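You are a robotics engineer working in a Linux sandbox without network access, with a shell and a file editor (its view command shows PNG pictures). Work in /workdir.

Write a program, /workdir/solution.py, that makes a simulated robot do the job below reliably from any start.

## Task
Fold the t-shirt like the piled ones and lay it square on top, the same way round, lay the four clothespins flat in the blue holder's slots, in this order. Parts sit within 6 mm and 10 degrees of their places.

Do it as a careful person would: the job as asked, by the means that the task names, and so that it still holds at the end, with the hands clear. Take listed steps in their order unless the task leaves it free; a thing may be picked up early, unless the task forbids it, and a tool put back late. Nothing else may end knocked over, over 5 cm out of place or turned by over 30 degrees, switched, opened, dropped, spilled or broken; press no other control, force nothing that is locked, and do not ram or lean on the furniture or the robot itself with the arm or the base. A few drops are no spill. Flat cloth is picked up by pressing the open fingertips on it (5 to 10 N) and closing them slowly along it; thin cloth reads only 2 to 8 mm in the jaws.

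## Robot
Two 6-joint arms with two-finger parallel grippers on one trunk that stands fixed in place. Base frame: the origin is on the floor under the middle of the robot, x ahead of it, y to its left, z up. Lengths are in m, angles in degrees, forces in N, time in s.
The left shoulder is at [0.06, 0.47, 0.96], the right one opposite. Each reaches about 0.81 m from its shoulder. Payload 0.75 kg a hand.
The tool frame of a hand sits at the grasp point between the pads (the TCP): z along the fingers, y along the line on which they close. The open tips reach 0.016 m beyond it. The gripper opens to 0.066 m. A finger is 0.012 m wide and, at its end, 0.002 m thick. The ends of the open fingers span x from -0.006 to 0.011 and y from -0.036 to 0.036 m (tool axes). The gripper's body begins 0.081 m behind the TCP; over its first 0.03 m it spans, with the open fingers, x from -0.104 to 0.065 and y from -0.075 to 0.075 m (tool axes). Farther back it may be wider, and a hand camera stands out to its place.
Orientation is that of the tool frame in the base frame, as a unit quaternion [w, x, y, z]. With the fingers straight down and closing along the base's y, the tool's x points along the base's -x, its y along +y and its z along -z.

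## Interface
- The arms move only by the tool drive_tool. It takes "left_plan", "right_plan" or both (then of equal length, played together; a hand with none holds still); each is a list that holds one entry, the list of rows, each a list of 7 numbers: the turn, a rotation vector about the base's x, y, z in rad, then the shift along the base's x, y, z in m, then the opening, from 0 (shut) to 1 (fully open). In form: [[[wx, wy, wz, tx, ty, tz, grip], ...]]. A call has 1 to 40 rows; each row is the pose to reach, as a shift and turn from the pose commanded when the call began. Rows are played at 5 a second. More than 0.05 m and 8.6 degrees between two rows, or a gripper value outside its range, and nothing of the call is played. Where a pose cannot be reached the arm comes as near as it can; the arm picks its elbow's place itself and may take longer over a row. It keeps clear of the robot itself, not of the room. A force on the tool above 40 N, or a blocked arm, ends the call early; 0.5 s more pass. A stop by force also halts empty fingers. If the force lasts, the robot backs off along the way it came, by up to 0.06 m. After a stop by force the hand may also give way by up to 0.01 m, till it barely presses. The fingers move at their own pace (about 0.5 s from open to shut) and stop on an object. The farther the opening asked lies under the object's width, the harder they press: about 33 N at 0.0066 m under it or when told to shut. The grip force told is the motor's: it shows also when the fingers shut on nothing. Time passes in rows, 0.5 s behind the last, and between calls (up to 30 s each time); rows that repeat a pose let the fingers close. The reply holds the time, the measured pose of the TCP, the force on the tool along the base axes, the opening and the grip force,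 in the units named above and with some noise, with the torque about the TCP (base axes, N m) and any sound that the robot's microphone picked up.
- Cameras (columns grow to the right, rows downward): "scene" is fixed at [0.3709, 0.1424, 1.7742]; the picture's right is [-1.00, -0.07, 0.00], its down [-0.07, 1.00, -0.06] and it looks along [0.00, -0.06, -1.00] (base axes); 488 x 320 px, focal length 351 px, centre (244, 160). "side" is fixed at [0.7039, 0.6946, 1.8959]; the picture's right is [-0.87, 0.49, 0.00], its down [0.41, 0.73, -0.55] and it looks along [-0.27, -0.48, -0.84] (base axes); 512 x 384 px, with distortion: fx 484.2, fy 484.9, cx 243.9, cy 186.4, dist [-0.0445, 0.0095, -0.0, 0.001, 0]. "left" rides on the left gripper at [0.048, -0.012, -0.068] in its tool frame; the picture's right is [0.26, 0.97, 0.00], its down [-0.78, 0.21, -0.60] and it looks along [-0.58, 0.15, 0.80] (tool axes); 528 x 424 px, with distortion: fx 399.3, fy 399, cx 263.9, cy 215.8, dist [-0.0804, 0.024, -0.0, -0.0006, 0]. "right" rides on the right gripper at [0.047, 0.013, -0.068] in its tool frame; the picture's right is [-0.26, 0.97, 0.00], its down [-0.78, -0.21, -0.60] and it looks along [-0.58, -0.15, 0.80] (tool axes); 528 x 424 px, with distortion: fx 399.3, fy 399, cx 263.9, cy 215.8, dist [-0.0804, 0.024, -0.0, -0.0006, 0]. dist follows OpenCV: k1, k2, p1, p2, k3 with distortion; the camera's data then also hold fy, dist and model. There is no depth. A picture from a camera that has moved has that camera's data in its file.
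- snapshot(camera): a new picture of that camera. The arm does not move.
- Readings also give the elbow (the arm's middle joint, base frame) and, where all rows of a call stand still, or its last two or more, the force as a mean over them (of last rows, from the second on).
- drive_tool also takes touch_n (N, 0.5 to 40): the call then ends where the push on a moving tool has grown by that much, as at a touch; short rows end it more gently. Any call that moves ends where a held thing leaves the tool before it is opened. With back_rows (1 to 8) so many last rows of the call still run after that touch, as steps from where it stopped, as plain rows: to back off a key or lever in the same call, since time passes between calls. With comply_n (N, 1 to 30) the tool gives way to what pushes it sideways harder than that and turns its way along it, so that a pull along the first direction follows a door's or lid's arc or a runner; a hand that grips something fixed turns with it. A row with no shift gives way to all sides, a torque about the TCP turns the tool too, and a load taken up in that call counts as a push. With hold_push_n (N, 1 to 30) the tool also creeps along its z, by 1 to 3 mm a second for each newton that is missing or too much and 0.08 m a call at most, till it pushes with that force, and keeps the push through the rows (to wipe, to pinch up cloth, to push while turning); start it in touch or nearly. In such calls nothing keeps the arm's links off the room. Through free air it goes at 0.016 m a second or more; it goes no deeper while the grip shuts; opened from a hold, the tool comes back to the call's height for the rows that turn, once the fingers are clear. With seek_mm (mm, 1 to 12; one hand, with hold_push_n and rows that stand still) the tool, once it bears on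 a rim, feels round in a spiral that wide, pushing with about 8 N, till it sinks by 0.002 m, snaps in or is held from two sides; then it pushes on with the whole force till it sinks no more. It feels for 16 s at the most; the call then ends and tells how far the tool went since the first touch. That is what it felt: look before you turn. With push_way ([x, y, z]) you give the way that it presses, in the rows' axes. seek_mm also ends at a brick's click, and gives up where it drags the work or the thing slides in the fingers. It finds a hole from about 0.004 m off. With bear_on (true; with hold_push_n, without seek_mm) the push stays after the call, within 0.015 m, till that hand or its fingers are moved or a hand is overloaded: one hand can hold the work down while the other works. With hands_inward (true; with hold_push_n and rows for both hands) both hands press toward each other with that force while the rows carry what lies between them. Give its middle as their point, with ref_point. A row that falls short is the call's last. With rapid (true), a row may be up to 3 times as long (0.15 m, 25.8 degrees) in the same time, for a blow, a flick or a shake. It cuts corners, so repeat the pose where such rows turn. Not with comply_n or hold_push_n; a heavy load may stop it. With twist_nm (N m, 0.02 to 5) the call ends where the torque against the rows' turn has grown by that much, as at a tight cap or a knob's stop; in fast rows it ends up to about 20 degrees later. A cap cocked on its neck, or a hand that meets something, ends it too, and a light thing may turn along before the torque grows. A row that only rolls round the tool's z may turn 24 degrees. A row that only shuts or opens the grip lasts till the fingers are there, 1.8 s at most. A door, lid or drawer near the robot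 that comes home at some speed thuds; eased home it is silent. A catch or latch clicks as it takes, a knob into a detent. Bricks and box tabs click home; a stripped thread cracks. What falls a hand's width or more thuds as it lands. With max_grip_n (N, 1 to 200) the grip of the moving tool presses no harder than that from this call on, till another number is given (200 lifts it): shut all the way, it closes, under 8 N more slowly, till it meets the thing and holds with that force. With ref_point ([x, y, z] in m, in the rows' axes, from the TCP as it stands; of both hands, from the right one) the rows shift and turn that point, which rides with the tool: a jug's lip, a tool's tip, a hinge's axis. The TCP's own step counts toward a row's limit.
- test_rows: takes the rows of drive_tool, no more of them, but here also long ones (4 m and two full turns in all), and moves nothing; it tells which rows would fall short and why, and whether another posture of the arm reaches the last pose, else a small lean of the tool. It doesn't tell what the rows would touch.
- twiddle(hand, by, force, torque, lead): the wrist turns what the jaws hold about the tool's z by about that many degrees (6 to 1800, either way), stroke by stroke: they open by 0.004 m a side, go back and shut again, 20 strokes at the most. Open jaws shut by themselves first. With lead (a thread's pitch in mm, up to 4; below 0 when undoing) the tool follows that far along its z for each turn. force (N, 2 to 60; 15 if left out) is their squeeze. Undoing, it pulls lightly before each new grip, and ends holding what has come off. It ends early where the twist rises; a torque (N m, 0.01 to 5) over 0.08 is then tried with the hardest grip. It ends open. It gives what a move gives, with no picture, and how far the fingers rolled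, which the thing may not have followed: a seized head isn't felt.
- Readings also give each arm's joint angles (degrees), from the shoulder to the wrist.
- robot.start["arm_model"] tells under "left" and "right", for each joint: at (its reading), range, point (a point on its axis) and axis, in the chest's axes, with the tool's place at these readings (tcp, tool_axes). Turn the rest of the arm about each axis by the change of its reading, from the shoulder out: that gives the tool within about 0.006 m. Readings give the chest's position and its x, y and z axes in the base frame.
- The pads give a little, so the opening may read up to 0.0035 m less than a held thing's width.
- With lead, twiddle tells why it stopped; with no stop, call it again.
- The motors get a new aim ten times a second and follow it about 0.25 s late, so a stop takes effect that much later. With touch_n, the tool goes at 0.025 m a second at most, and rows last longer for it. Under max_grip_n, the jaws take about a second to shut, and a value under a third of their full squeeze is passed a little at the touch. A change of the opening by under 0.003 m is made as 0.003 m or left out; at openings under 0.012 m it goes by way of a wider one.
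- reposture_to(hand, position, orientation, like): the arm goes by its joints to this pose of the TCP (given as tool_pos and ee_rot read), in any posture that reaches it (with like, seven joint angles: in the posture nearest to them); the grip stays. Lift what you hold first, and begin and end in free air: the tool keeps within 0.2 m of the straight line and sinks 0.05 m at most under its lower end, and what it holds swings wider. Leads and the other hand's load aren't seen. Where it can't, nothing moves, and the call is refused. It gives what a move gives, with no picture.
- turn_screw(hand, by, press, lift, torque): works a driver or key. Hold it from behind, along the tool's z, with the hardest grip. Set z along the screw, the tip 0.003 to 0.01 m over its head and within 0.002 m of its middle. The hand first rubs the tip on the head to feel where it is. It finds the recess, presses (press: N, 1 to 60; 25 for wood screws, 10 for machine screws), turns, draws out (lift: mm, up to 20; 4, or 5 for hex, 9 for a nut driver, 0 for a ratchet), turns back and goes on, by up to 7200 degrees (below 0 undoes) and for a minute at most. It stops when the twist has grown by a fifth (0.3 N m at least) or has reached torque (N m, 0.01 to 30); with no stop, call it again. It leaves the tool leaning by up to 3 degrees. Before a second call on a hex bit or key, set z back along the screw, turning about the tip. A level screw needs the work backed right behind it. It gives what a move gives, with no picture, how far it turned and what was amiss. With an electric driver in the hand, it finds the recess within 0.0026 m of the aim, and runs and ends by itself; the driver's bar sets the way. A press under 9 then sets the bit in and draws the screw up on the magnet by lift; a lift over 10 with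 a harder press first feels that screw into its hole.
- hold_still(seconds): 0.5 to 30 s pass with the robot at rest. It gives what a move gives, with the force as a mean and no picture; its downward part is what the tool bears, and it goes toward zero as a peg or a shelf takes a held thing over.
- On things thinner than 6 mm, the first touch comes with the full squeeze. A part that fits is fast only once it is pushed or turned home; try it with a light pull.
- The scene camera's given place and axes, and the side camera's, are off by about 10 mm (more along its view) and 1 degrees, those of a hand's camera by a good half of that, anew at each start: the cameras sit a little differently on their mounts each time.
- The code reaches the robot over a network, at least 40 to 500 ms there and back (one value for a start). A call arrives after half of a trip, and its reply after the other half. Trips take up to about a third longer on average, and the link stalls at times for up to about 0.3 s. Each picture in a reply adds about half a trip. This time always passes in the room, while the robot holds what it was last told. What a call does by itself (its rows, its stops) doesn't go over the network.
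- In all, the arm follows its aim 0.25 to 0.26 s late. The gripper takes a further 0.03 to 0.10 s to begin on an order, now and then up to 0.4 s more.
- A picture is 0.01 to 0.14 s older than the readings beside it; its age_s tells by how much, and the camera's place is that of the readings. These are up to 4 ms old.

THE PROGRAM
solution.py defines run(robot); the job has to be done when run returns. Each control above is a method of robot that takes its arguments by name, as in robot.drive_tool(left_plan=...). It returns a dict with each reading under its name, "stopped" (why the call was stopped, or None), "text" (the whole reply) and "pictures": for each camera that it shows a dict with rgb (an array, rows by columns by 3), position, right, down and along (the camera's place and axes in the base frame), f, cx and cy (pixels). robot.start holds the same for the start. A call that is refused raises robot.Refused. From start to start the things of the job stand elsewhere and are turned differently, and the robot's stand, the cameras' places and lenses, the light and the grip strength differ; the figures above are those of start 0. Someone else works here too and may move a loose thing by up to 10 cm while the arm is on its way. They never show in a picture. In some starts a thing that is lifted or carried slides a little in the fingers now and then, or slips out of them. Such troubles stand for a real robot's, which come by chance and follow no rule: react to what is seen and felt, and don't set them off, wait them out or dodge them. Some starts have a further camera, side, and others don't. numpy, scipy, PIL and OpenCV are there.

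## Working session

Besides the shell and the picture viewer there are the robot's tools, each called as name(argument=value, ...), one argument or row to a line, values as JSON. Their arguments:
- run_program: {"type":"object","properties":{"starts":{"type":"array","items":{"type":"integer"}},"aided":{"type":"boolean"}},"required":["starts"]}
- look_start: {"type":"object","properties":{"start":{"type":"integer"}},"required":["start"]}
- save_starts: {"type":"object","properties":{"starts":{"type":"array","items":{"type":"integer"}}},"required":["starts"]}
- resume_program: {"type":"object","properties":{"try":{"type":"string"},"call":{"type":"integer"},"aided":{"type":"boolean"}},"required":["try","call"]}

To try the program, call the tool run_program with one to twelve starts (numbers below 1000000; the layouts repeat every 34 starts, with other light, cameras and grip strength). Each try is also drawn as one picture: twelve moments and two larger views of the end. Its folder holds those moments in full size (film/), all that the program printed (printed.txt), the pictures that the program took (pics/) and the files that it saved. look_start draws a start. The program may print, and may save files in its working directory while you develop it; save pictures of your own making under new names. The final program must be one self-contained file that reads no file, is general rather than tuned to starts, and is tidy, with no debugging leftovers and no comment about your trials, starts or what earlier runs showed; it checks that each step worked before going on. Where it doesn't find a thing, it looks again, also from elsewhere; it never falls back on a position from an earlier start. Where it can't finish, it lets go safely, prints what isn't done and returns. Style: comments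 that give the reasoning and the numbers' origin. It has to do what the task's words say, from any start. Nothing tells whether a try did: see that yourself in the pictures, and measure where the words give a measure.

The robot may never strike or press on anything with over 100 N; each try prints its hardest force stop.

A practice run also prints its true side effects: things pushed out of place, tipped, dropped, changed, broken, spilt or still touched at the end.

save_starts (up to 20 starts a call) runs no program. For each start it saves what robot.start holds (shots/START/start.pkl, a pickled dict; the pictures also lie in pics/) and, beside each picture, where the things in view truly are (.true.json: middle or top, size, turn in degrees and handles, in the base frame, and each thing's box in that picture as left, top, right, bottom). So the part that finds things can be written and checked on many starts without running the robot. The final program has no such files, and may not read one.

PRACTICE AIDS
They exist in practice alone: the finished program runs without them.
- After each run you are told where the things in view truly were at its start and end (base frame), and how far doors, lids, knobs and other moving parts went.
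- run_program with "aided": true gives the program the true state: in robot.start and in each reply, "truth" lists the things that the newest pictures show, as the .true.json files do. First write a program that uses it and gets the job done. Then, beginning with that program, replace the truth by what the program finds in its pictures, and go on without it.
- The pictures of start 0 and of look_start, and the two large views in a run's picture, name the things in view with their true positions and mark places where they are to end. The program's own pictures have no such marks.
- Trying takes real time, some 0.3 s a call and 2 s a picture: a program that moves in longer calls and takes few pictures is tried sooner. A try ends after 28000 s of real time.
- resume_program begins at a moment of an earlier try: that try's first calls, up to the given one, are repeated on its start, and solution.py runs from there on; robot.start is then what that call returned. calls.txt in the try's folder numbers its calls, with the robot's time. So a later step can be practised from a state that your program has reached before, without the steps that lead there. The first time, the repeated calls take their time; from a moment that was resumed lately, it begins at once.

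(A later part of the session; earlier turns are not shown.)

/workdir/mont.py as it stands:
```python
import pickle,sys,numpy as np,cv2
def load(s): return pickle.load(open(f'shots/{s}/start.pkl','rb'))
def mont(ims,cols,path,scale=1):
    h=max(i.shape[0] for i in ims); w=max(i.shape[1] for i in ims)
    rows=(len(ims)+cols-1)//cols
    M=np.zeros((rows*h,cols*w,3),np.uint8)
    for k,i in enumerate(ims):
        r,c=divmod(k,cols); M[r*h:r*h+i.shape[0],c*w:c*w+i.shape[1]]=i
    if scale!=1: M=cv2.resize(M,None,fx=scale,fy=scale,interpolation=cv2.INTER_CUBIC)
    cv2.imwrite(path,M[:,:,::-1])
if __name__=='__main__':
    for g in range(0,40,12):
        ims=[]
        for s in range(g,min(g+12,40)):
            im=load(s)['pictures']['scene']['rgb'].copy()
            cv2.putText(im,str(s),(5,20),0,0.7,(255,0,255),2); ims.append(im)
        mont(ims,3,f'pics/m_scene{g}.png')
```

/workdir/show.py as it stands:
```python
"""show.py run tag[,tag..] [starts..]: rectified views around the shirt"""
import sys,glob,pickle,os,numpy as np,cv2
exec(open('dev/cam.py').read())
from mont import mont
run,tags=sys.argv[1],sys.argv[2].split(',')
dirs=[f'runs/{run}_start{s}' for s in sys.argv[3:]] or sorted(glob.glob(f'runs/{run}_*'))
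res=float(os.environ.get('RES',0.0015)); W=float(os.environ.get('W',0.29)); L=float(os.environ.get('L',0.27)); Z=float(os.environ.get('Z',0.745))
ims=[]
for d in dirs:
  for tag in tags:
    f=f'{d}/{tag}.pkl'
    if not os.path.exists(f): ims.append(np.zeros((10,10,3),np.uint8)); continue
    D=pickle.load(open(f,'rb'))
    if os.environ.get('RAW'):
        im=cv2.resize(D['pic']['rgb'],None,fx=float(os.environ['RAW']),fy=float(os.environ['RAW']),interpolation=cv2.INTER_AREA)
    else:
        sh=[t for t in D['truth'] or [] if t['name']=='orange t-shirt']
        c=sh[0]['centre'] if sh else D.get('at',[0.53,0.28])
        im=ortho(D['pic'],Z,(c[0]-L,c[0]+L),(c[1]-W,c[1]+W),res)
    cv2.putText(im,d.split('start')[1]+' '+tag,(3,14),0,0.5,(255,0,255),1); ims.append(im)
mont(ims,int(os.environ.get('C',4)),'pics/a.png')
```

View /workdir/start0/pics/000_scene.png

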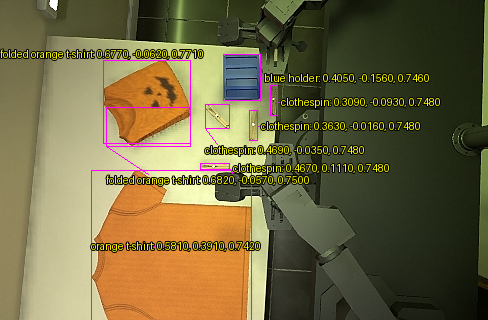

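View /workdir/start0/pics/000_side.png

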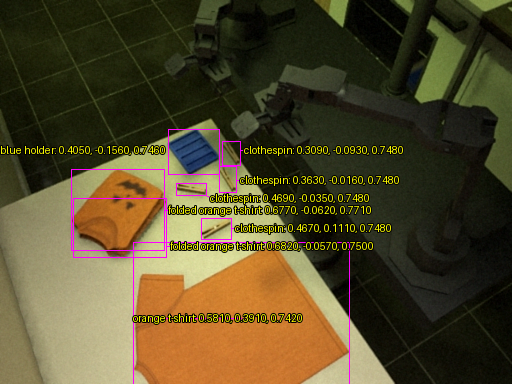

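```bash
cd /workdir && cat layouts.txt && ls shots/0 shots/0/pics && cat shots/0/pics/*scene*.true.json && ls runs/006_start9 runs/006_start9/film
```

```text
0 ['scene', 'right', 'left', 'side'] [0.3709 0.1424 1.7742] 351.0 [0.3191, 0.1541, 1.0552] [0.3244, -0.1383, 0.9888] [0.06, 0.47, 0.0] [0.0001, 0.0, 0.9599]
     orange t-shirt [0.581, 0.391, 0.742]   [[0.353, 0.22, 0.742], [0.346, 0.553, 0.742], [0.691, 0.646, 0.743], [0.701, 0.141, 0.743]] [0.784, 0.395, 0.742]
     blue holder [0.405, -0.156, 0.746] [0.132, 0.106, 0.013] -85.0  
     clothespin [0.363, -0.016, 0.748] [0.084, 0.016, 0.016] 87.0  
     clothespin [0.309, -0.093, 0.748] [0.084, 0.016, 0.016] 89.0  
     clothespin [0.469, -0.035, 0.748] [0.084, 0.016, 0.016] 138.0  
     clothespin [0.467, 0.111, 0.748] [0.084, 0.016, 0.016] -178.0  
     folded orange t-shirt [0.677, -0.062, 0.771] [0.189, 0.229, 0.021] -59.0  
     folded orange t-shirt [0.682, -0.057, 0.75] [0.189, 0.229, 0.021] -61.0  
1 ['scene', 'right', 'left', 'side'] [0.5395 0.2255 2.0682] 439.6 [0.3334, 0.1188, 0.9881] [0.3671, -0.1993, 1.0256] [0.06, 0.47, 0.0] [0.0, 0.0001, 0.9601]
     orange t-shirt [0.561, 0.237, 0.742]   [[0.328, 0.073, 0.742], [0.331, 0.406, 0.742], [0.679, 0.488, 0.743], [0.673, -0.017, 0.743]] [0.764, 0.235, 0.742]
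     blue holder [0.384, -0.305, 0.746] [0.132, 0.106, 0.013] -81.0  
     clothespin [0.339, -0.029, 0.748] [0.084, 0.016, 0.016] 104.0  
     clothespin [0.297, -0.139, 0.748] [0.084, 0.016, 0.016] -79.0  
     clothespin [0.369, -0.146, 0.748] [0.084, 0.016, 0.016] 60.0  
     clothespin [0.422, -0.015, 0.748] [0.084, 0.016, 0.016] -81.0  
     folded orange t-shirt [0.612, -0.222, 0.771] [0.189, 0.229, 0.021] -100.0  
     folded orange t-shirt [0.622, -0.224, 0.75] [0.189, 0.229, 0.021] -103.0  
2 ['scene', 'right', 'left', 'side'] [0.3623 0.0764 1.7391] 292.4 [0.2704, 0.1047, 1.0716] [0.3709, -0.1914, 1.0133] [0.06, 0.47, 0.0] [-0.0001, 0.0001, 0.9599]
     orange t-shirt [0.568, 0.251, 0.742]   [[0.337, 0.084, 0.742], [0.337, 0.417, 0.742], [0.683, 0.503, 0.743], [0.683, -0.002, 0.743]] [0.771, 0.251, 0.742]
     blue holder [0.438, -0.229, 0.746] [0.132, 0.106, 0.013] 90.0  
     clothespin [0.355, -0.104, 0.748] [0.084, 0.016, 0.016] 86.0  
     clothespin [0.433, 0.002, 0.748] [0.084, 0.016, 0.016] 1.0  
     clothespin [0.422, -0.072, 0.748] [0.084, 0.016, 0.016] 112.0  
     clothespin [0.49, -0.103, 0.748] [0.084, 0.016, 0.016] -110.0  
     folded orange t-shirt [0.66, -0.131, 0.771] [0.189, 0.229, 0.021] -93.0  
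     folded orange t-shirt [0.67, -0.131, 0.75] [0.189, 0.229, 0.021] -95.0  
3 ['scene', 'right', 'left', 'side'] [ 0.5274 -0.0984  1.705 ] 407.7 [0.2796, 0.0745, 1.071] [0.3533, -0.2719, 1.019] [0.06, 0.47, 0.0] [-0.0001, -0.0002, 0.9599]
     orange t-shirt [0.529, 0.22, 0.742]   [[0.301, 0.049, 0.742], [0.294, 0.382, 0.742], [0.639, 0.475, 0.743], [0.649, -0.03, 0.743]] [0.732, 0.224, 0.742]
     blue holder [0.382, -0.278, 0.746] [0.132, 0.106, 0.013] -179.0  
     clothespin [0.299, -0.152, 0.748] [0.084, 0.016, 0.016] 86.0  
     clothespin [0.26, -0.214, 0.748] [0.084, 0.016, 0.016] 98.0  
     clothespin [0.332, -0.046, 0.748] [0.084, 0.016, 0.016] -66.0  
     clothespin [0.418, -0.129, 0.748] [0.084, 0.016, 0.016] 59.0  
     folded orange t-shirt [0.617, -0.207, 0.771] [0.189, 0.229, 0.021] -73.0  
     folded orange t-shirt [0.627, -0.196, 0.75] [0.189, 0.229, 0.021] -76.0  
4 ['scene', 'right', 'left', 'side'] [0.6949 0.0664 2.051 ] 439.6 [0.284, 0.0551, 1.0752] [0.3707, -0.245, 1.0037] [0.06, 0.47, 0.0] [-0.0, 0.0001, 0.9599]
     orange t-shirt [0.58, 0.223, 0.742]   [[0.338, 0.072, 0.742], [0.36, 0.404, 0.742], [0.711, 0.467, 0.743], [0.678, -0.037, 0.743]] [0.782, 0.209, 0.742]
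     blue holder [0.375, -0.303, 0.746] [0.132, 0.106, 0.013] -95.0  
     clothespin [0.343, -0.095, 0.748] [0.084, 0.016, 0.016] 103.0  
     clothespin [0.403, -0.045, 0.748] [0.084, 0.016, 0.016] -66.0  
     clothespin [0.42, -0.161, 0.748] [0.084, 0.016, 0.016] -99.0  
     clothespin [0.466, -0.215, 0.748] [0.084, 0.016, 0.016] -87.0  
     folded orange t-shirt [0.614, -0.224, 0.771] [0.189, 0.229, 0.021] -90.0  
     folded orange t-shirt [0.624, -0.221, 0.75] [0.189, 0.229, 0.021] -92.0  
5 ['scene', 'right', 'left', 'side'] [0.07   0.1217 2.0916] 439.6 [0.3292, 0.1272, 1.007] [0.3301, -0.1241, 1.006] [0.06, 0.47, 0.0] [0.0001, -0.0002, 0.9602]
     orange t-shirt [0.527, 0.249, 0.742]   [[0.328, 0.045, 0.742], [0.27, 0.373, 0.742], [0.596, 0.518, 0.743], [0.684, 0.02, 0.743]] [0.727, 0.284, 0.742]
     blue holder [0.29, -0.233, 0.746] [0.132, 0.106, 0.013] -84.0  
     clothespin [0.252, -0.077, 0.748] [0.084, 0.016, 0.016] 89.0  
     clothespin [0.294, -0.081, 0.748] [0.084, 0.016, 0.016] -91.0  
     clothespin [0.455, -0.009, 0.748] [0.084, 0.016, 0.016] 78.0  
     clothespin [0.369, 0.004, 0.748] [0.084, 0.016, 0.016] -123.0  
     folded orange t-shirt [0.587, -0.187, 0.771] [0.189, 0.229, 0.021] -95.0  
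     folded orange t-shirt [0.597, -0.189, 0.75] [0.189, 0.229, 0.021] -98.0  
6 ['scene', 'right', 'left', 'side'] [0.2513 0.0625 1.7483] 330.0 [0.3408, 0.0935, 0.9873] [0.3494, -0.299, 0.9966] [0.06, 0.47, 0.0] [0.0, -0.0001, 0.9599]
     orange t-shirt [0.494, 0.239, 0.742]   [[0.255, 0.083, 0.742], [0.271, 0.416, 0.742], [0.621, 0.485, 0.743], [0.597, -0.019, 0.743]] [0.697, 0.229, 0.742]
     blue holder [0.322, -0.287, 0.746] [0.132, 0.106, 0.013] 168.0  
     clothespin [0.298, -0.042, 0.748] [0.084, 0.016, 0.016] -112.0  
     clothespin [0.266, -0.176, 0.748] [0.084, 0.016, 0.016] -16.0  
     clothespin [0.41, -0.047, 0.748] [0.084, 0.016, 0.016] 104.0  
     clothespin [0.344, -0.157, 0.748] [0.084, 0.016, 0.016] -94.0  
     folded orange t-shirt [0.603, -0.251, 0.771] [0.189, 0.229, 0.021] -79.0  
     folded orange t-shirt [0.614, -0.238, 0.75] [0.189, 0.229, 0.021] -82.0  
7 ['scene', 'right', 'left', 'side'] [0.3394 0.0239 1.7596] 318.5 [0.3395, 0.0988, 1.0364] [0.3905, -0.2974, 1.0448] [0.06, 0.47, 0.0] [-0.0, 0.0, 0.9603]
     orange t-shirt [0.591, 0.224, 0.742]   [[0.344, 0.081, 0.742], [0.377, 0.413, 0.742], [0.73, 0.464, 0.743], [0.681, -0.038, 0.743]] [0.793, 0.205, 0.742]
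     blue holder [0.397, -0.291, 0.746] [0.132, 0.106, 0.013] -90.0  
     clothespin [0.339, -0.139, 0.748] [0.084, 0.016, 0.016] -91.0  
     clothespin [0.411, -0.025, 0.748] [0.084, 0.016, 0.016] -121.0  
     clothespin [0.502, -0.282, 0.748] [0.084, 0.016, 0.016] -96.0  
     clothespin [0.492, -0.131, 0.748] [0.084, 0.016, 0.016] -128.0  
     folded orange t-shirt [0.732, -0.201, 0.771] [0.189, 0.229, 0.021] -84.0  
8 ['scene', 'right', 'left', 'side'] [ 0.3927 -0.1273  2.1108] 439.6 [0.2877, 0.0295, 1.0525] [0.3478, -0.2313, 1.0381] [0.06, 0.47, 0.0] [-0.0, 0.0001, 0.9598]
     orange t-shirt [0.529, 0.226, 0.742]   [[0.289, 0.071, 0.742], [0.306, 0.404, 0.742], [0.656, 0.472, 0.743], [0.631, -0.032, 0.743]] [0.732, 0.216, 0.742]
     blue holder [0.374, -0.328, 0.746] [0.132, 0.106, 0.013] 3.0  
     clothespin [0.285, -0.097, 0.748] [0.084, 0.016, 0.016] -122.0  
     clothespin [0.346, -0.082, 0.748] [0.084, 0.016, 0.016] -99.0  
     clothespin [0.37, -0.189, 0.748] [0.084, 0.016, 0.016] 106.0  
     clothespin [0.428, -0.154, 0.748] [0.084, 0.016, 0.016] -96.0  
     folded orange t-shirt [0.666, -0.239, 0.771] [0.189, 0.229, 0.021] -80.0  
     folded orange t-shirt [0.677, -0.228, 0.75] [0.189, 0.229, 0.021] -83.0  
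9 ['scene', 'right', 'left', 'side'] [0.0053 0.1326 1.6983] 432.1 [0.3309, 0.1247, 1.0388] [0.3539, -0.2211, 1.0122] [0.06, 0.47, 0.0] [-0.0001, 0.0, 0.9599]
     orange t-shirt [0.452, 0.281, 0.742]   [[0.214, 0.124, 0.742], [0.228, 0.457, 0.742], [0.577, 0.528, 0.743], [0.556, 0.024, 0.743]] [0.655, 0.273, 0.742]
     blue holder [0.286, -0.257, 0.746] [0.132, 0.106, 0.013] -179.0  
     clothespin [0.271, 0.03, 0.748] [0.084, 0.016, 0.016] 84.0  
     clothespin [0.253, -0.106, 0.748] [0.084, 0.016, 0.016] -101.0  
     clothespin [0.33, -0.106, 0.748] [0.084, 0.016, 0.016] 127.0  
     clothespin [0.439, 0.002, 0.748] [0.084, 0.016, 0.016] 161.0  
     folded orange t-shirt [0.508, -0.198, 0.771] [0.189, 0.229, 0.021] -87.0  
     folded orange t-shirt [0.519, -0.192, 0.75] [0.189, 0.229, 0.021] -89.0  
10 ['scene', 'right', 'left', 'side'] [0.1281 0.0869 1.7499] 439.6 [0.3511, 0.0327, 0.9909] [0.3316, -0.2541, 1.0364] [0.06, 0.47, 0.0] [0.0001, -0.0001, 0.9599]
     orange t-shirt [0.51, 0.231, 0.742]   [[0.274, 0.07, 0.742], [0.283, 0.403, 0.742], [0.632, 0.48, 0.743], [0.618, -0.024, 0.743]] [0.713, 0.226, 0.742]
     blue holder [0.278, -0.307, 0.746] [0.132, 0.106, 0.013] -85.0  
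     clothespin [0.244, -0.088, 0.748] [0.084, 0.016, 0.016] 73.0  
     clothespin [0.291, -0.169, 0.748] [0.084, 0.016, 0.016] -90.0  
     clothespin [0.39, -0.088, 0.748] [0.084, 0.016, 0.016] -34.0  
     clothespin [0.373, -0.224, 0.748] [0.084, 0.016, 0.016] -102.0  
     folded orange t-shirt [0.584, -0.192, 0.771] [0.189, 0.229, 0.021] -73.0  
     folded orange t-shirt [0.593, -0.18, 0.75] [0.189, 0.229, 0.021] -76.0  
11 ['scene', 'right', 'left', 'side'] [0.5337 0.1229 1.7545] 322.4 [0.3462, 0.0702, 0.9886] [0.3171, -0.1562, 1.0541] [0.06, 0.47, 0.0] [-0.0, 0.0, 0.9598]
     orange t-shirt [0.577, 0.305, 0.742]   [[0.345, 0.139, 0.742], [0.346, 0.472, 0.742], [0.692, 0.557, 0.743], [0.691, 0.052, 0.743]] [0.78, 0.305, 0.742]
     blue holder [0.427, -0.281, 0.746] [0.132, 0.106, 0.013] -177.0  
     clothespin [0.351, -0.061, 0.748] [0.084, 0.016, 0.016] -63.0  
     clothespin [0.374, -0.164, 0.748] [0.084, 0.016, 0.016] -98.0  
     clothespin [0.502, -0.018, 0.748] [0.084, 0.016, 0.016] 35.0  
     clothespin [0.446, -0.098, 0.748] [0.084, 0.016, 0.016] -8.0  
12 ['scene', 'right', 'left', 'side'] [0.5603 0.0253 1.7183] 377.6 [0.3488, 0.0542, 0.9991] [0.4294, -0.3183, 1.0238] [0.06, 0.47, 0.0] [-0.0, 0.0001, 0.96]
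     orange t-shirt [0.534, 0.217, 0.742]   [[0.306, 0.047, 0.742], [0.3, 0.379, 0.742], [0.645, 0.471, 0.743], [0.653, -0.033, 0.743]] [0.737, 0.221, 0.742]
     blue holder [0.361, -0.315, 0.746] [0.132, 0.106, 0.013] -164.0  
     clothespin [0.279, -0.071, 0.748] [0.084, 0.016, 0.016] 82.0  
     clothespin [0.326, -0.051, 0.748] [0.084, 0.016, 0.016] -90.0  
     clothespin [0.407, -0.035, 0.748] [0.084, 0.016, 0.016] 102.0  
     clothespin [0.358, -0.17, 0.748] [0.084, 0.016, 0.016] -82.0  
     folded orange t-shirt [0.627, -0.218, 0.771] [0.189, 0.229, 0.021] -80.0  
     folded orange t-shirt [0.638, -0.206, 0.75] [0.189, 0.229, 0.021] -82.0  
13 ['scene', 'right', 'left', 'side'] [0.4751 0.0222 1.7563] 439.6 [0.3775, 0.178, 0.9886] [0.3342, -0.1133, 1.0232] [0.06, 0.47, 0.0] [-0.0, 0.0, 0.9599]
     orange t-shirt [0.523, 0.341, 0.742]   [[0.304, 0.158, 0.742], [0.28, 0.49, 0.742], [0.619, 0.601, 0.743], [0.656, 0.097, 0.743]] [0.725, 0.356, 0.742]
     blue holder [0.387, -0.207, 0.746] [0.132, 0.106, 0.013] -80.0  
     clothespin [0.309, -0.103, 0.748] [0.084, 0.016, 0.016] 175.0  
     clothespin [0.34, -0.002, 0.748] [0.084, 0.016, 0.016] -93.0  
     clothespin [0.39, -0.031, 0.748] [0.084, 0.016, 0.016] 102.0  
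     clothespin [0.412, 0.081, 0.748] [0.084, 0.016, 0.016] 58.0  
     folded orange t-shirt [0.621, -0.102, 0.771] [0.189, 0.229, 0.021] -95.0  
     folded orange t-shirt [0.631, -0.104, 0.75] [0.189, 0.229, 0.021] -98.0  
14 ['scene', 'right', 'left', 'side'] [0.7739 0.0299 2.0338] 439.6 [0.3402, 0.096, 0.9913] [0.3284, -0.1307, 1.0536] [0.06, 0.47, 0.0] [0.0001, -0.0, 0.9601]
     orange t-shirt [0.564, 0.273, 0.742]   [[0.327, 0.114, 0.742], [0.338, 0.447, 0.742], [0.687, 0.522, 0.743], [0.671, 0.017, 0.743]] [0.767, 0.267, 0.742]
     blue holder [0.413, -0.245, 0.746] [0.132, 0.106, 0.013] -123.0  
     clothespin [0.351, -0.078, 0.748] [0.084, 0.016, 0.016] 95.0  
     clothespin [0.399, -0.089, 0.748] [0.084, 0.016, 0.016] -82.0  
     clothespin [0.445, -0.081, 0.748] [0.084, 0.016, 0.016] 91.0  
     clothespin [0.537, 0.023, 0.748] [0.084, 0.016, 0.016] -107.0  
     folded orange t-shirt [0.653, -0.185, 0.771] [0.189, 0.229, 0.021] -95.0  
15 ['scene', 'right', 'left', 'side'] [0.3163 0.2554 2.0891] 439.6 [0.3763, 0.1811, 0.9925] [0.3793, -0.173, 0.9723] [0.06, 0.47, 0.0] [-0.0001, -0.0, 0.9599]
     orange t-shirt [0.549, 0.295, 0.742]   [[0.315, 0.132, 0.742], [0.32, 0.465, 0.742], [0.667, 0.546, 0.743], [0.66, 0.041, 0.743]] [0.752, 0.292, 0.742]
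     blue holder [0.437, -0.204, 0.746] [0.132, 0.106, 0.013] -100.0  
     clothespin [0.342, 0.063, 0.748] [0.084, 0.016, 0.016] 102.0  
     clothespin [0.394, -0.045, 0.748] [0.084, 0.016, 0.016] 105.0  
     clothespin [0.437, -0.048, 0.748] [0.084, 0.016, 0.016] 88.0  
     clothespin [0.527, 0.018, 0.748] [0.084, 0.016, 0.016] -104.0  
     folded orange t-shirt [0.699, -0.095, 0.771] [0.189, 0.229, 0.021] -96.0  
     folded orange t-shirt [0.709, -0.098, 0.75] [0.189, 0.229, 0.021] -99.0  
16 ['scene', 'right', 'left', 'side'] [0.1509 0.1374 1.7717] 429.8 [0.3744, 0.1843, 0.9689] [0.3416, -0.0861, 0.9932] [0.06, 0.47, 0.0] [0.0001, -0.0, 0.9601]
     orange t-shirt [0.532, 0.34, 0.742]   [[0.302, 0.172, 0.742], [0.299, 0.505, 0.742], [0.645, 0.593, 0.743], [0.648, 0.089, 0.743]] [0.735, 0.342, 0.742]
     blue holder [0.349, -0.207, 0.746] [0.132, 0.106, 0.013] 76.0  
     clothespin [0.285, 0.013, 0.748] [0.084, 0.016, 0.016] 81.0  
     clothespin [0.345, -0.057, 0.748] [0.084, 0.016, 0.016] -108.0  
     clothespin [0.405, -0.022, 0.748] [0.084, 0.016, 0.016] 86.0  
     clothespin [0.425, 0.084, 0.748] [0.084, 0.016, 0.016] 147.0  
     folded orange t-shirt [0.623, -0.156, 0.771] [0.189, 0.229, 0.021] -80.0  
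     folded orange t-shirt [0.634, -0.144, 0.75] [0.189, 0.229, 0.021] -83.0  
17 ['scene', 'right', 'left', 'side'] [0.1638 0.1189 1.7288] 364.2 [0.346, 0.0675, 1.0133] [0.336, -0.3006, 1.0002] [0.06, 0.47, 0.0] [-0.0, -0.0003, 0.9599]
     orange t-shirt [0.495, 0.208, 0.742]   [[0.277, 0.025, 0.742], [0.251, 0.357, 0.742], [0.59, 0.469, 0.743], [0.629, -0.034, 0.743]] [0.697, 0.224, 0.742]
     blue holder [0.289, -0.309, 0.746] [0.132, 0.106, 0.013] -82.0  
     clothespin [0.324, -0.051, 0.748] [0.084, 0.016, 0.016] 109.0  
     clothespin [0.254, -0.03, 0.748] [0.084, 0.016, 0.016] -71.0  
     clothespin [0.256, -0.148, 0.748] [0.084, 0.016, 0.016] 64.0  
     clothespin [0.391, -0.198, 0.748] [0.084, 0.016, 0.016] -75.0  
     folded orange t-shirt [0.63, -0.215, 0.771] [0.189, 0.229, 0.021] -70.0  
     folded orange t-shirt [0.639, -0.206, 0.75] [0.189, 0.229, 0.021] -72.0  
18 ['scene', 'right', 'left', 'side'] [0.337  0.1111 2.1026] 378.1 [0.3294, 0.127, 0.9812] [0.3369, -0.1044, 0.9965] [0.06, 0.47, 0.0] [0.0001, -0.0002, 0.96]
     orange t-shirt [0.47, 0.326, 0.742]   [[0.23, 0.172, 0.742], [0.248, 0.505, 0.742], [0.599, 0.571, 0.743], [0.571, 0.068, 0.743]] [0.672, 0.315, 0.742]
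     blue holder [0.283, -0.195, 0.746] [0.132, 0.106, 0.013] -92.0  
     clothespin [0.401, -0.199, 0.748] [0.084, 0.016, 0.016] -113.0  
     clothespin [0.281, 0.02, 0.748] [0.084, 0.016, 0.016] -68.0  
     clothespin [0.348, -0.021, 0.748] [0.084, 0.016, 0.016] 95.0  
< truncated lines 165-212 >
...831, 0.1643, 0.9767] [0.3308, -0.1224, 1.0489] [0.06, 0.47, 0.0] [0.0001, -0.0001, 0.96]
     orange t-shirt [0.503, 0.28, 0.742]   [[0.286, 0.094, 0.742], [0.258, 0.426, 0.742], [0.596, 0.541, 0.743], [0.639, 0.038, 0.743]] [0.705, 0.297, 0.742]
     blue holder [0.308, -0.233, 0.746] [0.132, 0.106, 0.013] 22.0  
     clothespin [0.234, -0.026, 0.748] [0.084, 0.016, 0.016] 75.0  
     clothespin [0.293, -0.071, 0.748] [0.084, 0.016, 0.016] -89.0  
     clothespin [0.37, -0.014, 0.748] [0.084, 0.016, 0.016] 102.0  
     clothespin [0.503, -0.037, 0.748] [0.084, 0.016, 0.016] 16.0  
     folded orange t-shirt [0.527, -0.201, 0.771] [0.189, 0.229, 0.021] -86.0  
     folded orange t-shirt [0.54, -0.195, 0.75] [0.189, 0.229, 0.021] -88.0  
25 ['scene', 'right', 'left', 'side'] [0.4983 0.0676 1.7009] 344.1 [0.3461, 0.0722, 1.0365] [0.3491, -0.2291, 1.0509] [0.06, 0.47, 0.0] [0.0, -0.0001, 0.96]
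     orange t-shirt [0.518, 0.201, 0.742]   [[0.287, 0.034, 0.742], [0.286, 0.367, 0.742], [0.633, 0.453, 0.743], [0.633, -0.052, 0.743]] [0.721, 0.201, 0.742]
     blue holder [0.36, -0.295, 0.746] [0.132, 0.106, 0.013] -93.0  
     clothespin [0.31, -0.116, 0.748] [0.084, 0.016, 0.016] 73.0  
     clothespin [0.357, -0.111, 0.748] [0.084, 0.016, 0.016] -92.0  
     clothespin [0.467, -0.176, 0.748] [0.084, 0.016, 0.016] 113.0  
     clothespin [0.398, -0.019, 0.748] [0.084, 0.016, 0.016] -155.0  
     folded orange t-shirt [0.655, -0.235, 0.771] [0.189, 0.229, 0.021] -89.0  
     folded orange t-shirt [0.665, -0.231, 0.75] [0.189, 0.229, 0.021] -92.0  
26 ['scene', 'right', 'left', 'side'] [0.2085 0.2075 1.7602] 419.1 [0.3775, 0.2802, 0.9751] [0.3924, -0.1392, 0.9728] [0.06, 0.47, 0.0] [0.0002, -0.0001, 0.9601]
     orange t-shirt [0.522, 0.363, 0.742]   [[0.286, 0.203, 0.742], [0.296, 0.536, 0.742], [0.644, 0.612, 0.743], [0.629, 0.107, 0.743]] [0.725, 0.357, 0.742]
     blue holder [0.332, -0.146, 0.746] [0.132, 0.106, 0.013] -61.0  
     clothespin [0.282, 0.009, 0.748] [0.084, 0.016, 0.016] 88.0  
     clothespin [0.331, 0.058, 0.748] [0.084, 0.016, 0.016] -101.0  
     clothespin [0.4, 0.04, 0.748] [0.084, 0.016, 0.016] 82.0  
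     clothespin [0.454, -0.026, 0.748] [0.084, 0.016, 0.016] -94.0  
     folded orange t-shirt [0.632, -0.071, 0.771] [0.189, 0.229, 0.021] -64.0  
     folded orange t-shirt [0.639, -0.065, 0.75] [0.189, 0.229, 0.021] -67.0  
27 ['scene', 'right', 'left', 'side'] [0.2541 0.2197 1.7348] 439.6 [0.3554, 0.2198, 1.0336] [0.3209, -0.1477, 1.053] [0.06, 0.47, 0.0] [-0.0001, 0.0002, 0.9602]
     orange t-shirt [0.518, 0.301, 0.742]   [[0.287, 0.134, 0.742], [0.287, 0.467, 0.742], [0.633, 0.553, 0.743], [0.633, 0.048, 0.743]] [0.721, 0.301, 0.742]
     blue holder [0.346, -0.193, 0.746] [0.132, 0.106, 0.013] -86.0  
     clothespin [0.293, 0.006, 0.748] [0.084, 0.016, 0.016] -114.0  
     clothespin [0.348, -0.001, 0.748] [0.084, 0.016, 0.016] -88.0  
     clothespin [0.393, -0.052, 0.748] [0.084, 0.016, 0.016] 93.0  
     clothespin [0.434, 0.062, 0.748] [0.084, 0.016, 0.016] 169.0  
     folded orange t-shirt [0.543, -0.142, 0.771] [0.189, 0.229, 0.021] -89.0  
     folded orange t-shirt [0.553, -0.139, 0.75] [0.189, 0.229, 0.021] -92.0  
28 ['scene', 'right', 'left', 'side'] [ 0.3961 -0.1395  1.7604] 322.4 [0.375, 0.1833, 0.9996] [0.325, -0.1373, 1.0392] [0.06, 0.47, 0.0] [-0.0, -0.0001, 0.9602]
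     orange t-shirt [0.557, 0.284, 0.742]   [[0.327, 0.116, 0.742], [0.324, 0.448, 0.742], [0.67, 0.537, 0.743], [0.674, 0.033, 0.743]] [0.76, 0.286, 0.742]
     blue holder [0.427, -0.259, 0.746] [0.132, 0.106, 0.013] 85.0  
     clothespin [0.349, -0.019, 0.748] [0.084, 0.016, 0.016] 92.0  
     clothespin [0.403, -0.082, 0.748] [0.084, 0.016, 0.016] -88.0  
     clothespin [0.458, -0.031, 0.748] [0.084, 0.016, 0.016] 89.0  
     clothespin [0.45, 0.039, 0.748] [0.084, 0.016, 0.016] -176.0  
     folded orange t-shirt [0.645, -0.209, 0.771] [0.189, 0.229, 0.021] -92.0  
     folded orange t-shirt [0.655, -0.207, 0.75] [0.189, 0.229, 0.021] -94.0  
29 ['scene', 'right', 'left', 'side'] [0.5772 0.0165 1.7308] 439.6 [0.3318, 0.1221, 0.9809] [0.2714, -0.0993, 1.0721] [0.06, 0.47, 0.0] [-0.0001, -0.0001, 0.9602]
     orange t-shirt [0.574, 0.32, 0.742]   [[0.344, 0.152, 0.742], [0.341, 0.484, 0.742], [0.687, 0.573, 0.743], [0.691, 0.069, 0.743]] [0.777, 0.322, 0.742]
     blue holder [0.415, -0.193, 0.746] [0.132, 0.106, 0.013] -22.0  
     clothespin [0.364, 0.005, 0.748] [0.084, 0.016, 0.016] 97.0  
     clothespin [0.317, -0.06, 0.748] [0.084, 0.016, 0.016] 80.0  
     clothespin [0.446, 0.036, 0.748] [0.084, 0.016, 0.016] 101.0  
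     clothespin [0.489, -0.046, 0.748] [0.084, 0.016, 0.016] -86.0  
30 ['scene', 'right', 'left', 'side'] [0.1072 0.0581 1.7626] 439.6 [0.2728, 0.0963, 1.0737] [0.3469, -0.2331, 1.0755] [0.06, 0.47, 0.0] [0.0001, 0.0001, 0.9599]
     orange t-shirt [0.497, 0.295, 0.742]   [[0.271, 0.121, 0.742], [0.26, 0.454, 0.742], [0.603, 0.552, 0.743], [0.621, 0.047, 0.743]] [0.7, 0.303, 0.742]
     blue holder [0.283, -0.248, 0.746] [0.132, 0.106, 0.013] 13.0  
     clothespin [0.373, -0.021, 0.748] [0.084, 0.016, 0.016] 61.0  
     clothespin [0.281, -0.11, 0.748] [0.084, 0.016, 0.016] -83.0  
     clothespin [0.265, -0.026, 0.748] [0.084, 0.016, 0.016] 180.0  
     clothespin [0.377, -0.097, 0.748] [0.084, 0.016, 0.016] 11.0  
     folded orange t-shirt [0.59, -0.137, 0.771] [0.189, 0.229, 0.021] -105.0  
     folded orange t-shirt [0.599, -0.137, 0.75] [0.189, 0.229, 0.021] -108.0  
31 ['scene', 'right', 'left', 'side'] [0.6193 0.2501 1.6727] 311.3 [0.3116, 0.1691, 1.0711] [0.3843, -0.1606, 0.9763] [0.06, 0.47, 0.0] [-0.0002, -0.0, 0.9601]
     orange t-shirt [0.56, 0.321, 0.742]   [[0.325, 0.16, 0.742], [0.332, 0.493, 0.742], [0.681, 0.571, 0.743], [0.668, 0.067, 0.742]] [0.763, 0.316, 0.742]
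     blue holder [0.41, -0.192, 0.746] [0.132, 0.106, 0.013] 145.0  
     clothespin [0.383, 0.062, 0.748] [0.084, 0.016, 0.016] 75.0  
     clothespin [0.444, 0.014, 0.748] [0.084, 0.016, 0.016] -80.0  
     clothespin [0.575, 0.03, 0.748] [0.084, 0.016, 0.016] 146.0  
     clothespin [0.504, -0.035, 0.748] [0.084, 0.016, 0.016] -100.0  
     folded orange t-shirt [0.69, -0.151, 0.771] [0.189, 0.229, 0.021] -89.0  
     folded orange t-shirt [0.7, -0.147, 0.75] [0.189, 0.229, 0.021] -91.0  
32 ['scene', 'right', 'left', 'side'] [ 0.6653 -0.022   1.7014] 409.8 [0.3337, 0.1182, 1.0294] [0.3326, -0.1163, 1.0269] [0.06, 0.47, 0.0] [-0.0001, -0.0, 0.96]
     orange t-shirt [0.577, 0.295, 0.742]   [[0.356, 0.115, 0.742], [0.336, 0.447, 0.742], [0.676, 0.554, 0.743], [0.707, 0.051, 0.743]] [0.779, 0.308, 0.742]
     blue holder [0.425, -0.233, 0.746] [0.132, 0.106, 0.013] 179.0  
     clothespin [0.319, -0.102, 0.748] [0.084, 0.016, 0.016] 111.0  
     clothespin [0.479, 0.048, 0.748] [0.084, 0.016, 0.016] 144.0  
     clothespin [0.397, -0.041, 0.748] [0.084, 0.016, 0.016] 114.0  
     clothespin [0.571, -0.025, 0.748] [0.084, 0.016, 0.016] 105.0  
     folded orange t-shirt [0.695, -0.203, 0.771] [0.189, 0.229, 0.021] -97.0  
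33 ['scene', 'right', 'left', 'side'] [0.5282 0.1371 1.6766] 342.4 [0.2812, 0.0689, 1.0641] [0.3479, -0.231, 1.0057] [0.06, 0.47, 0.0] [0.0001, -0.0001, 0.96]
     orange t-shirt [0.438, 0.225, 0.742]   [[0.209, 0.056, 0.742], [0.204, 0.389, 0.742], [0.55, 0.479, 0.743], [0.556, -0.023, 0.743]] [0.641, 0.228, 0.742]
     blue holder [0.286, -0.255, 0.746] [0.132, 0.106, 0.013] -79.0  
     clothespin [0.251, -0.063, 0.748] [0.084, 0.016, 0.016] 94.0  
     clothespin [0.302, -0.114, 0.748] [0.084, 0.016, 0.016] -94.0  
     clothespin [0.354, -0.117, 0.748] [0.084, 0.016, 0.016] 87.0  
     clothespin [0.411, -0.098, 0.748] [0.084, 0.016, 0.016] -64.0  
     folded orange t-shirt [0.604, -0.144, 0.771] [0.189, 0.229, 0.021] -105.0  
     folded orange t-shirt [0.614, -0.143, 0.75] [0.189, 0.229, 0.021] -107.0  
34 ['scene', 'right', 'left', 'side'] [0.0326 0.1394 2.0845] 439.6 [0.3559, 0.2207, 1.0492] [0.3928, -0.1368, 0.9465] [0.06, 0.47, 0.0] [0.0001, 0.0, 0.9598]
     orange t-shirt [0.581, 0.391, 0.742]   [[0.353, 0.22, 0.742], [0.346, 0.553, 0.742], [0.691, 0.646, 0.743], [0.701, 0.141, 0.743]] [0.784, 0.395, 0.742]
     blue holder [0.405, -0.156, 0.746] [0.132, 0.106, 0.013] -85.0  
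     clothespin [0.363, -0.016, 0.748] [0.084, 0.016, 0.016] 87.0  
     clothespin [0.309, -0.093, 0.748] [0.084, 0.016, 0.016] 89.0  
     clothespin [0.469, -0.035, 0.748] [0.084, 0.016, 0.016] 138.0  
     clothespin [0.467, 0.111, 0.748] [0.084, 0.016, 0.016] -178.0  
     folded orange t-shirt [0.677, -0.062, 0.771] [0.189, 0.229, 0.021] -59.0  
     folded orange t-shirt [0.682, -0.057, 0.75] [0.189, 0.229, 0.021] -61.0  
35 ['scene', 'right', 'left', 'side'] [-0.0304  0.0653  2.0639] 439.6 [0.346, 0.0726, 1.0241] [0.36, -0.2116, 1.0022] [0.06, 0.47, 0.0] [0.0, -0.0001, 0.96]
     orange t-shirt [0.561, 0.237, 0.742]   [[0.328, 0.073, 0.742], [0.332, 0.406, 0.742], [0.679, 0.488, 0.743], [0.673, -0.017, 0.743]] [0.764, 0.234, 0.742]
     blue holder [0.383, -0.305, 0.746] [0.132, 0.106, 0.013] -81.0  
     clothespin [0.339, -0.029, 0.748] [0.084, 0.016, 0.016] 104.0  
     clothespin [0.297, -0.139, 0.748] [0.084, 0.016, 0.016] -79.0  
     clothespin [0.369, -0.146, 0.748] [0.084, 0.016, 0.016] 60.0  
     clothespin [0.422, -0.015, 0.748] [0.084, 0.016, 0.016] -81.0  
     folded orange t-shirt [0.612, -0.222, 0.771] [0.189, 0.229, 0.021] -100.0  
     folded orange t-shirt [0.622, -0.225, 0.75] [0.189, 0.229, 0.021] -103.0  
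36 ['scene', 'right', 'left', 'side'] [0.4779 0.1975 1.7039] 313.0 [0.2795, 0.0751, 1.0461] [0.3762, -0.1794, 0.9962] [0.06, 0.47, 0.0] [0.0001, -0.0, 0.96]
     orange t-shirt [0.568, 0.251, 0.742]   [[0.337, 0.084, 0.742], [0.337, 0.417, 0.742], [0.683, 0.503, 0.743], [0.683, -0.002, 0.743]] [0.771, 0.251, 0.742]
     blue holder [0.438, -0.229, 0.746] [0.132, 0.106, 0.013] 90.0  
     clothespin [0.355, -0.104, 0.748] [0.084, 0.016, 0.016] 86.0  
     clothespin [0.433, 0.002, 0.748] [0.084, 0.016, 0.016] 1.0  
     clothespin [0.422, -0.072, 0.748] [0.084, 0.016, 0.016] 112.0  
     clothespin [0.49, -0.103, 0.748] [0.084, 0.016, 0.016] -110.0  
     folded orange t-shirt [0.66, -0.131, 0.771] [0.189, 0.229, 0.021] -93.0  
     folded orange t-shirt [0.67, -0.131, 0.75] [0.189, 0.229, 0.021] -95.0  
37 ['scene', 'right', 'left', 'side'] [ 0.5552 -0.1574  1.7003] 384.0 [0.286, 0.0398, 1.0486] [0.4217, -0.3556, 1.0174] [0.06, 0.47, 0.0] [-0.0, 0.0001, 0.96]
     orange t-shirt [0.529, 0.22, 0.742]   [[0.301, 0.049, 0.742], [0.294, 0.382, 0.742], [0.639, 0.475, 0.743], [0.649, -0.03, 0.743]] [0.732, 0.224, 0.742]
     blue holder [0.382, -0.278, 0.746] [0.132, 0.106, 0.013] -179.0  
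     clothespin [0.299, -0.152, 0.748] [0.084, 0.016, 0.016] 86.0  
     clothespin [0.26, -0.214, 0.748] [0.084, 0.016, 0.016] 98.0  
     clothespin [0.332, -0.046, 0.748] [0.084, 0.016, 0.016] -66.0  
     clothespin [0.418, -0.129, 0.748] [0.084, 0.016, 0.016] 59.0  
     folded orange t-shirt [0.617, -0.207, 0.771] [0.189, 0.229, 0.021] -73.0  
     folded orange t-shirt [0.627, -0.196, 0.75] [0.189, 0.229, 0.021] -76.0  
38 ['scene', 'right', 'left', 'side'] [ 0.1838 -0.0839  1.7492] 378.9 [0.3463, 0.0646, 0.9769] [0.4225, -0.2677, 0.975] [0.06, 0.47, 0.0] [-0.0, -0.0002, 0.96]
     orange t-shirt [0.58, 0.223, 0.742]   [[0.338, 0.072, 0.742], [0.36, 0.404, 0.742], [0.711, 0.467, 0.743], [0.678, -0.037, 0.743]] [0.782, 0.209, 0.742]
     blue holder [0.375, -0.303, 0.746] [0.132, 0.106, 0.013] -95.0  
     clothespin [0.343, -0.095, 0.748] [0.084, 0.016, 0.016] 103.0  
     clothespin [0.403, -0.045, 0.748] [0.084, 0.016, 0.016] -66.0  
     clothespin [0.42, -0.161, 0.748] [0.084, 0.016, 0.016] -99.0  
     clothespin [0.466, -0.215, 0.748] [0.084, 0.016, 0.016] -87.0  
     folded orange t-shirt [0.614, -0.224, 0.771] [0.189, 0.229, 0.021] -90.0  
     folded orange t-shirt [0.624, -0.221, 0.75] [0.189, 0.229, 0.021] -92.0  
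39 ['scene', 'right', 'left', 'side'] [0.0937 0.0335 2.1024] 439.6 [0.2661, 0.114, 1.076] [0.3294, -0.1256, 1.0118] [0.06, 0.47, 0.0] [-0.0, 0.0, 0.96]
     orange t-shirt [0.527, 0.249, 0.742]   [[0.328, 0.045, 0.742], [0.27, 0.373, 0.742], [0.596, 0.518, 0.743], [0.684, 0.02, 0.743]] [0.727, 0.284, 0.742]
     blue holder [0.29, -0.233, 0.746] [0.132, 0.106, 0.013] -84.0  
     clothespin [0.252, -0.077, 0.748] [0.084, 0.016, 0.016] 89.0  
     clothespin [0.294, -0.081, 0.748] [0.084, 0.016, 0.016] -91.0  
     clothespin [0.455, -0.009, 0.748] [0.084, 0.016, 0.016] 78.0  
     clothespin [0.369, 0.004, 0.748] [0.084, 0.016, 0.016] -123.0  
     folded orange t-shirt [0.587, -0.187, 0.771] [0.189, 0.229, 0.021] -95.0  
     folded orange t-shirt [0.597, -0.189, 0.75] [0.189, 0.229, 0.021] -98.0  
shots/0:
pics
start.pkl

shots/0/pics:
000_left.json
000_left.png
000_left.true.json
000_right.json
000_right.png
000_right.true.json
000_scene.json
000_scene.png
000_scene.true.json
000_side.json
000_side.png
000_side.true.json
{"time_s": 0.0, "things": [{"name": "orange t-shirt", "centre": [0.581, 0.391, 0.742], "corners": [[0.346, 0.553, 0.742], [0.353, 0.22, 0.742], [0.701, 0.141, 0.743], [0.691, 0.646, 0.743]], "top_z": 0.748, "own_corners": [[0.353, 0.22, 0.742], [0.346, 0.553, 0.742], [0.691, 0.646, 0.743], [0.701, 0.141, 0.743]], "lies_open": 1.0, "neck": [0.784, 0.395, 0.742], "box": [91, 170, 251, 320]}, {"name": "blue holder", "centre": [0.405, -0.156, 0.746], "size": [0.132, 0.106, 0.013], "yaw": -85.0, "tilt": 0, "foot_top_z": [0.74, 0.753], "box": [223, 54, 260, 100]}, {"name": "clothespin", "centre": [0.363, -0.016, 0.748], "size": [0.084, 0.016, 0.016], "yaw": 87.0, "tilt": 0, "foot_top_z": [0.74, 0.756], "box": [249, 110, 257, 140]}, {"name": "clothespin", "centre":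 [0.309, -0.093, 0.748], "size": [0.084, 0.016, 0.016], "yaw": 89.0, "tilt": 0, "foot_top_z": [0.74, 0.756], "box": [270, 85, 277, 115]}, {"name": "clothespin", "centre": [0.469, -0.035, 0.748], "size": [0.084, 0.016, 0.016], "yaw": 138.0, "tilt": 0, "foot_top_z": [0.74, 0.756], "box": [205, 104, 229, 128]}, {"name": "clothespin", "centre": [0.467, 0.111, 0.748], "size": [0.084, 0.016, 0.016], "yaw": -178.0, "tilt": 0, "foot_top_z": [0.74, 0.756], "box": [200, 163, 229, 169]}, {"name": "folded orange t-shirt", "centre": [0.677, -0.062, 0.771], "size": [0.189, 0.229, 0.021], "yaw": -59.0, "tilt": 0, "foot_top_z": [0.761, 0.782], "box": [103, 60, 190, 143]}, {"name": "folded orange t-shirt", "centre": [0.682, -0.057, 0.75], "size": [0.189, 0.229, 0.021], "yaw": -61.0, "tilt": 0, "foot_top_z": [0.738, 0.762], "box": [106, 107, 190, 146]}]}runs/006_start9:
L0_left.pkl
L1_side.pkl
L2_left.pkl
L2_side.pkl
V0_left.pkl
V0_scene.pkl
V1_left.pkl
V1_scene.pkl
calls.txt
film
film.png
log.txt
pics
printed.txt
solution.py

runs/006_start9/film:
00_0s.png
01_3s.png
02_3s.png
03_9s.png
04_9s.png
05_15s.png
06_15s.png
07_22s.png
08_22s.png
09_26s.png
10_26s.png
11_27s.png
```

```bash
cd /workdir && sed -i '1a from scipy.spatial.transform import Rotation as Rot' show.py && python3 show.py 006 V1_left && grep -h '>> V1' runs/006_*/log.txt; python3 - <<'E'
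import pickle
m=pickle.load(open('shots/0/start.pkl','rb'))['arm_model']
for h in m: print(h, m[h]['range'])
E
```

```text
>> V1 [(2, -158, 2), (56, 158, 2), (314, 4, 9), (349, -247, 2), (434, 6, 2)] 0.78 0.769
>> V1 [(1, -154, 2), (22, 58, 6), (298, 17, 23), (346, -248, 2), (434, 4, 2)] 0.75 0.787
>> V1 [(3, -156, 2), (12, 91, 7), (320, 6, 13), (348, -246, 2), (435, 4, 2)] 0.76 0.774
>> V1 [(4, -155, 2), (59, 157, 4), (346, -24, 12), (345, -248, 2), (436, 3, 2)] 0.78 0.769
>> V1 [(3, -158, 2), (0, 51, 6), (244, 27, 22), (346, -247, 2), (433, 5, 2)] 0.75 0.777
>> V1 [(1, -163, 2), (7, 56, 7), (287, 20, 39), (348, -249, 3), (433, 4, 2)] 0.78 0.783
>> V1 [(3, -160, 2), (3, 106, 6), (276, 37, 23), (347, -247, 2), (433, 6, 2)] 0.81 0.774
>> V1 [(2, -155, 2), (7, 52, 12), (309, 7, 18), (346, -247, 2), (434, 5, 2)] 0.74 0.78
left [[-175.0, 175.0], [-104.0, 70.0], [0.0, 0.0], [2.0, 178.0], [-175.0, 175.0], [-105.0, 126.0], [-175.0, 175.0]]
right [[-175.0, 175.0], [-104.0, 70.0], [0.0, 0.0], [2.0, 178.0], [-175.0, 175.0], [-105.0, 126.0], [-175.0, 175.0]]
```

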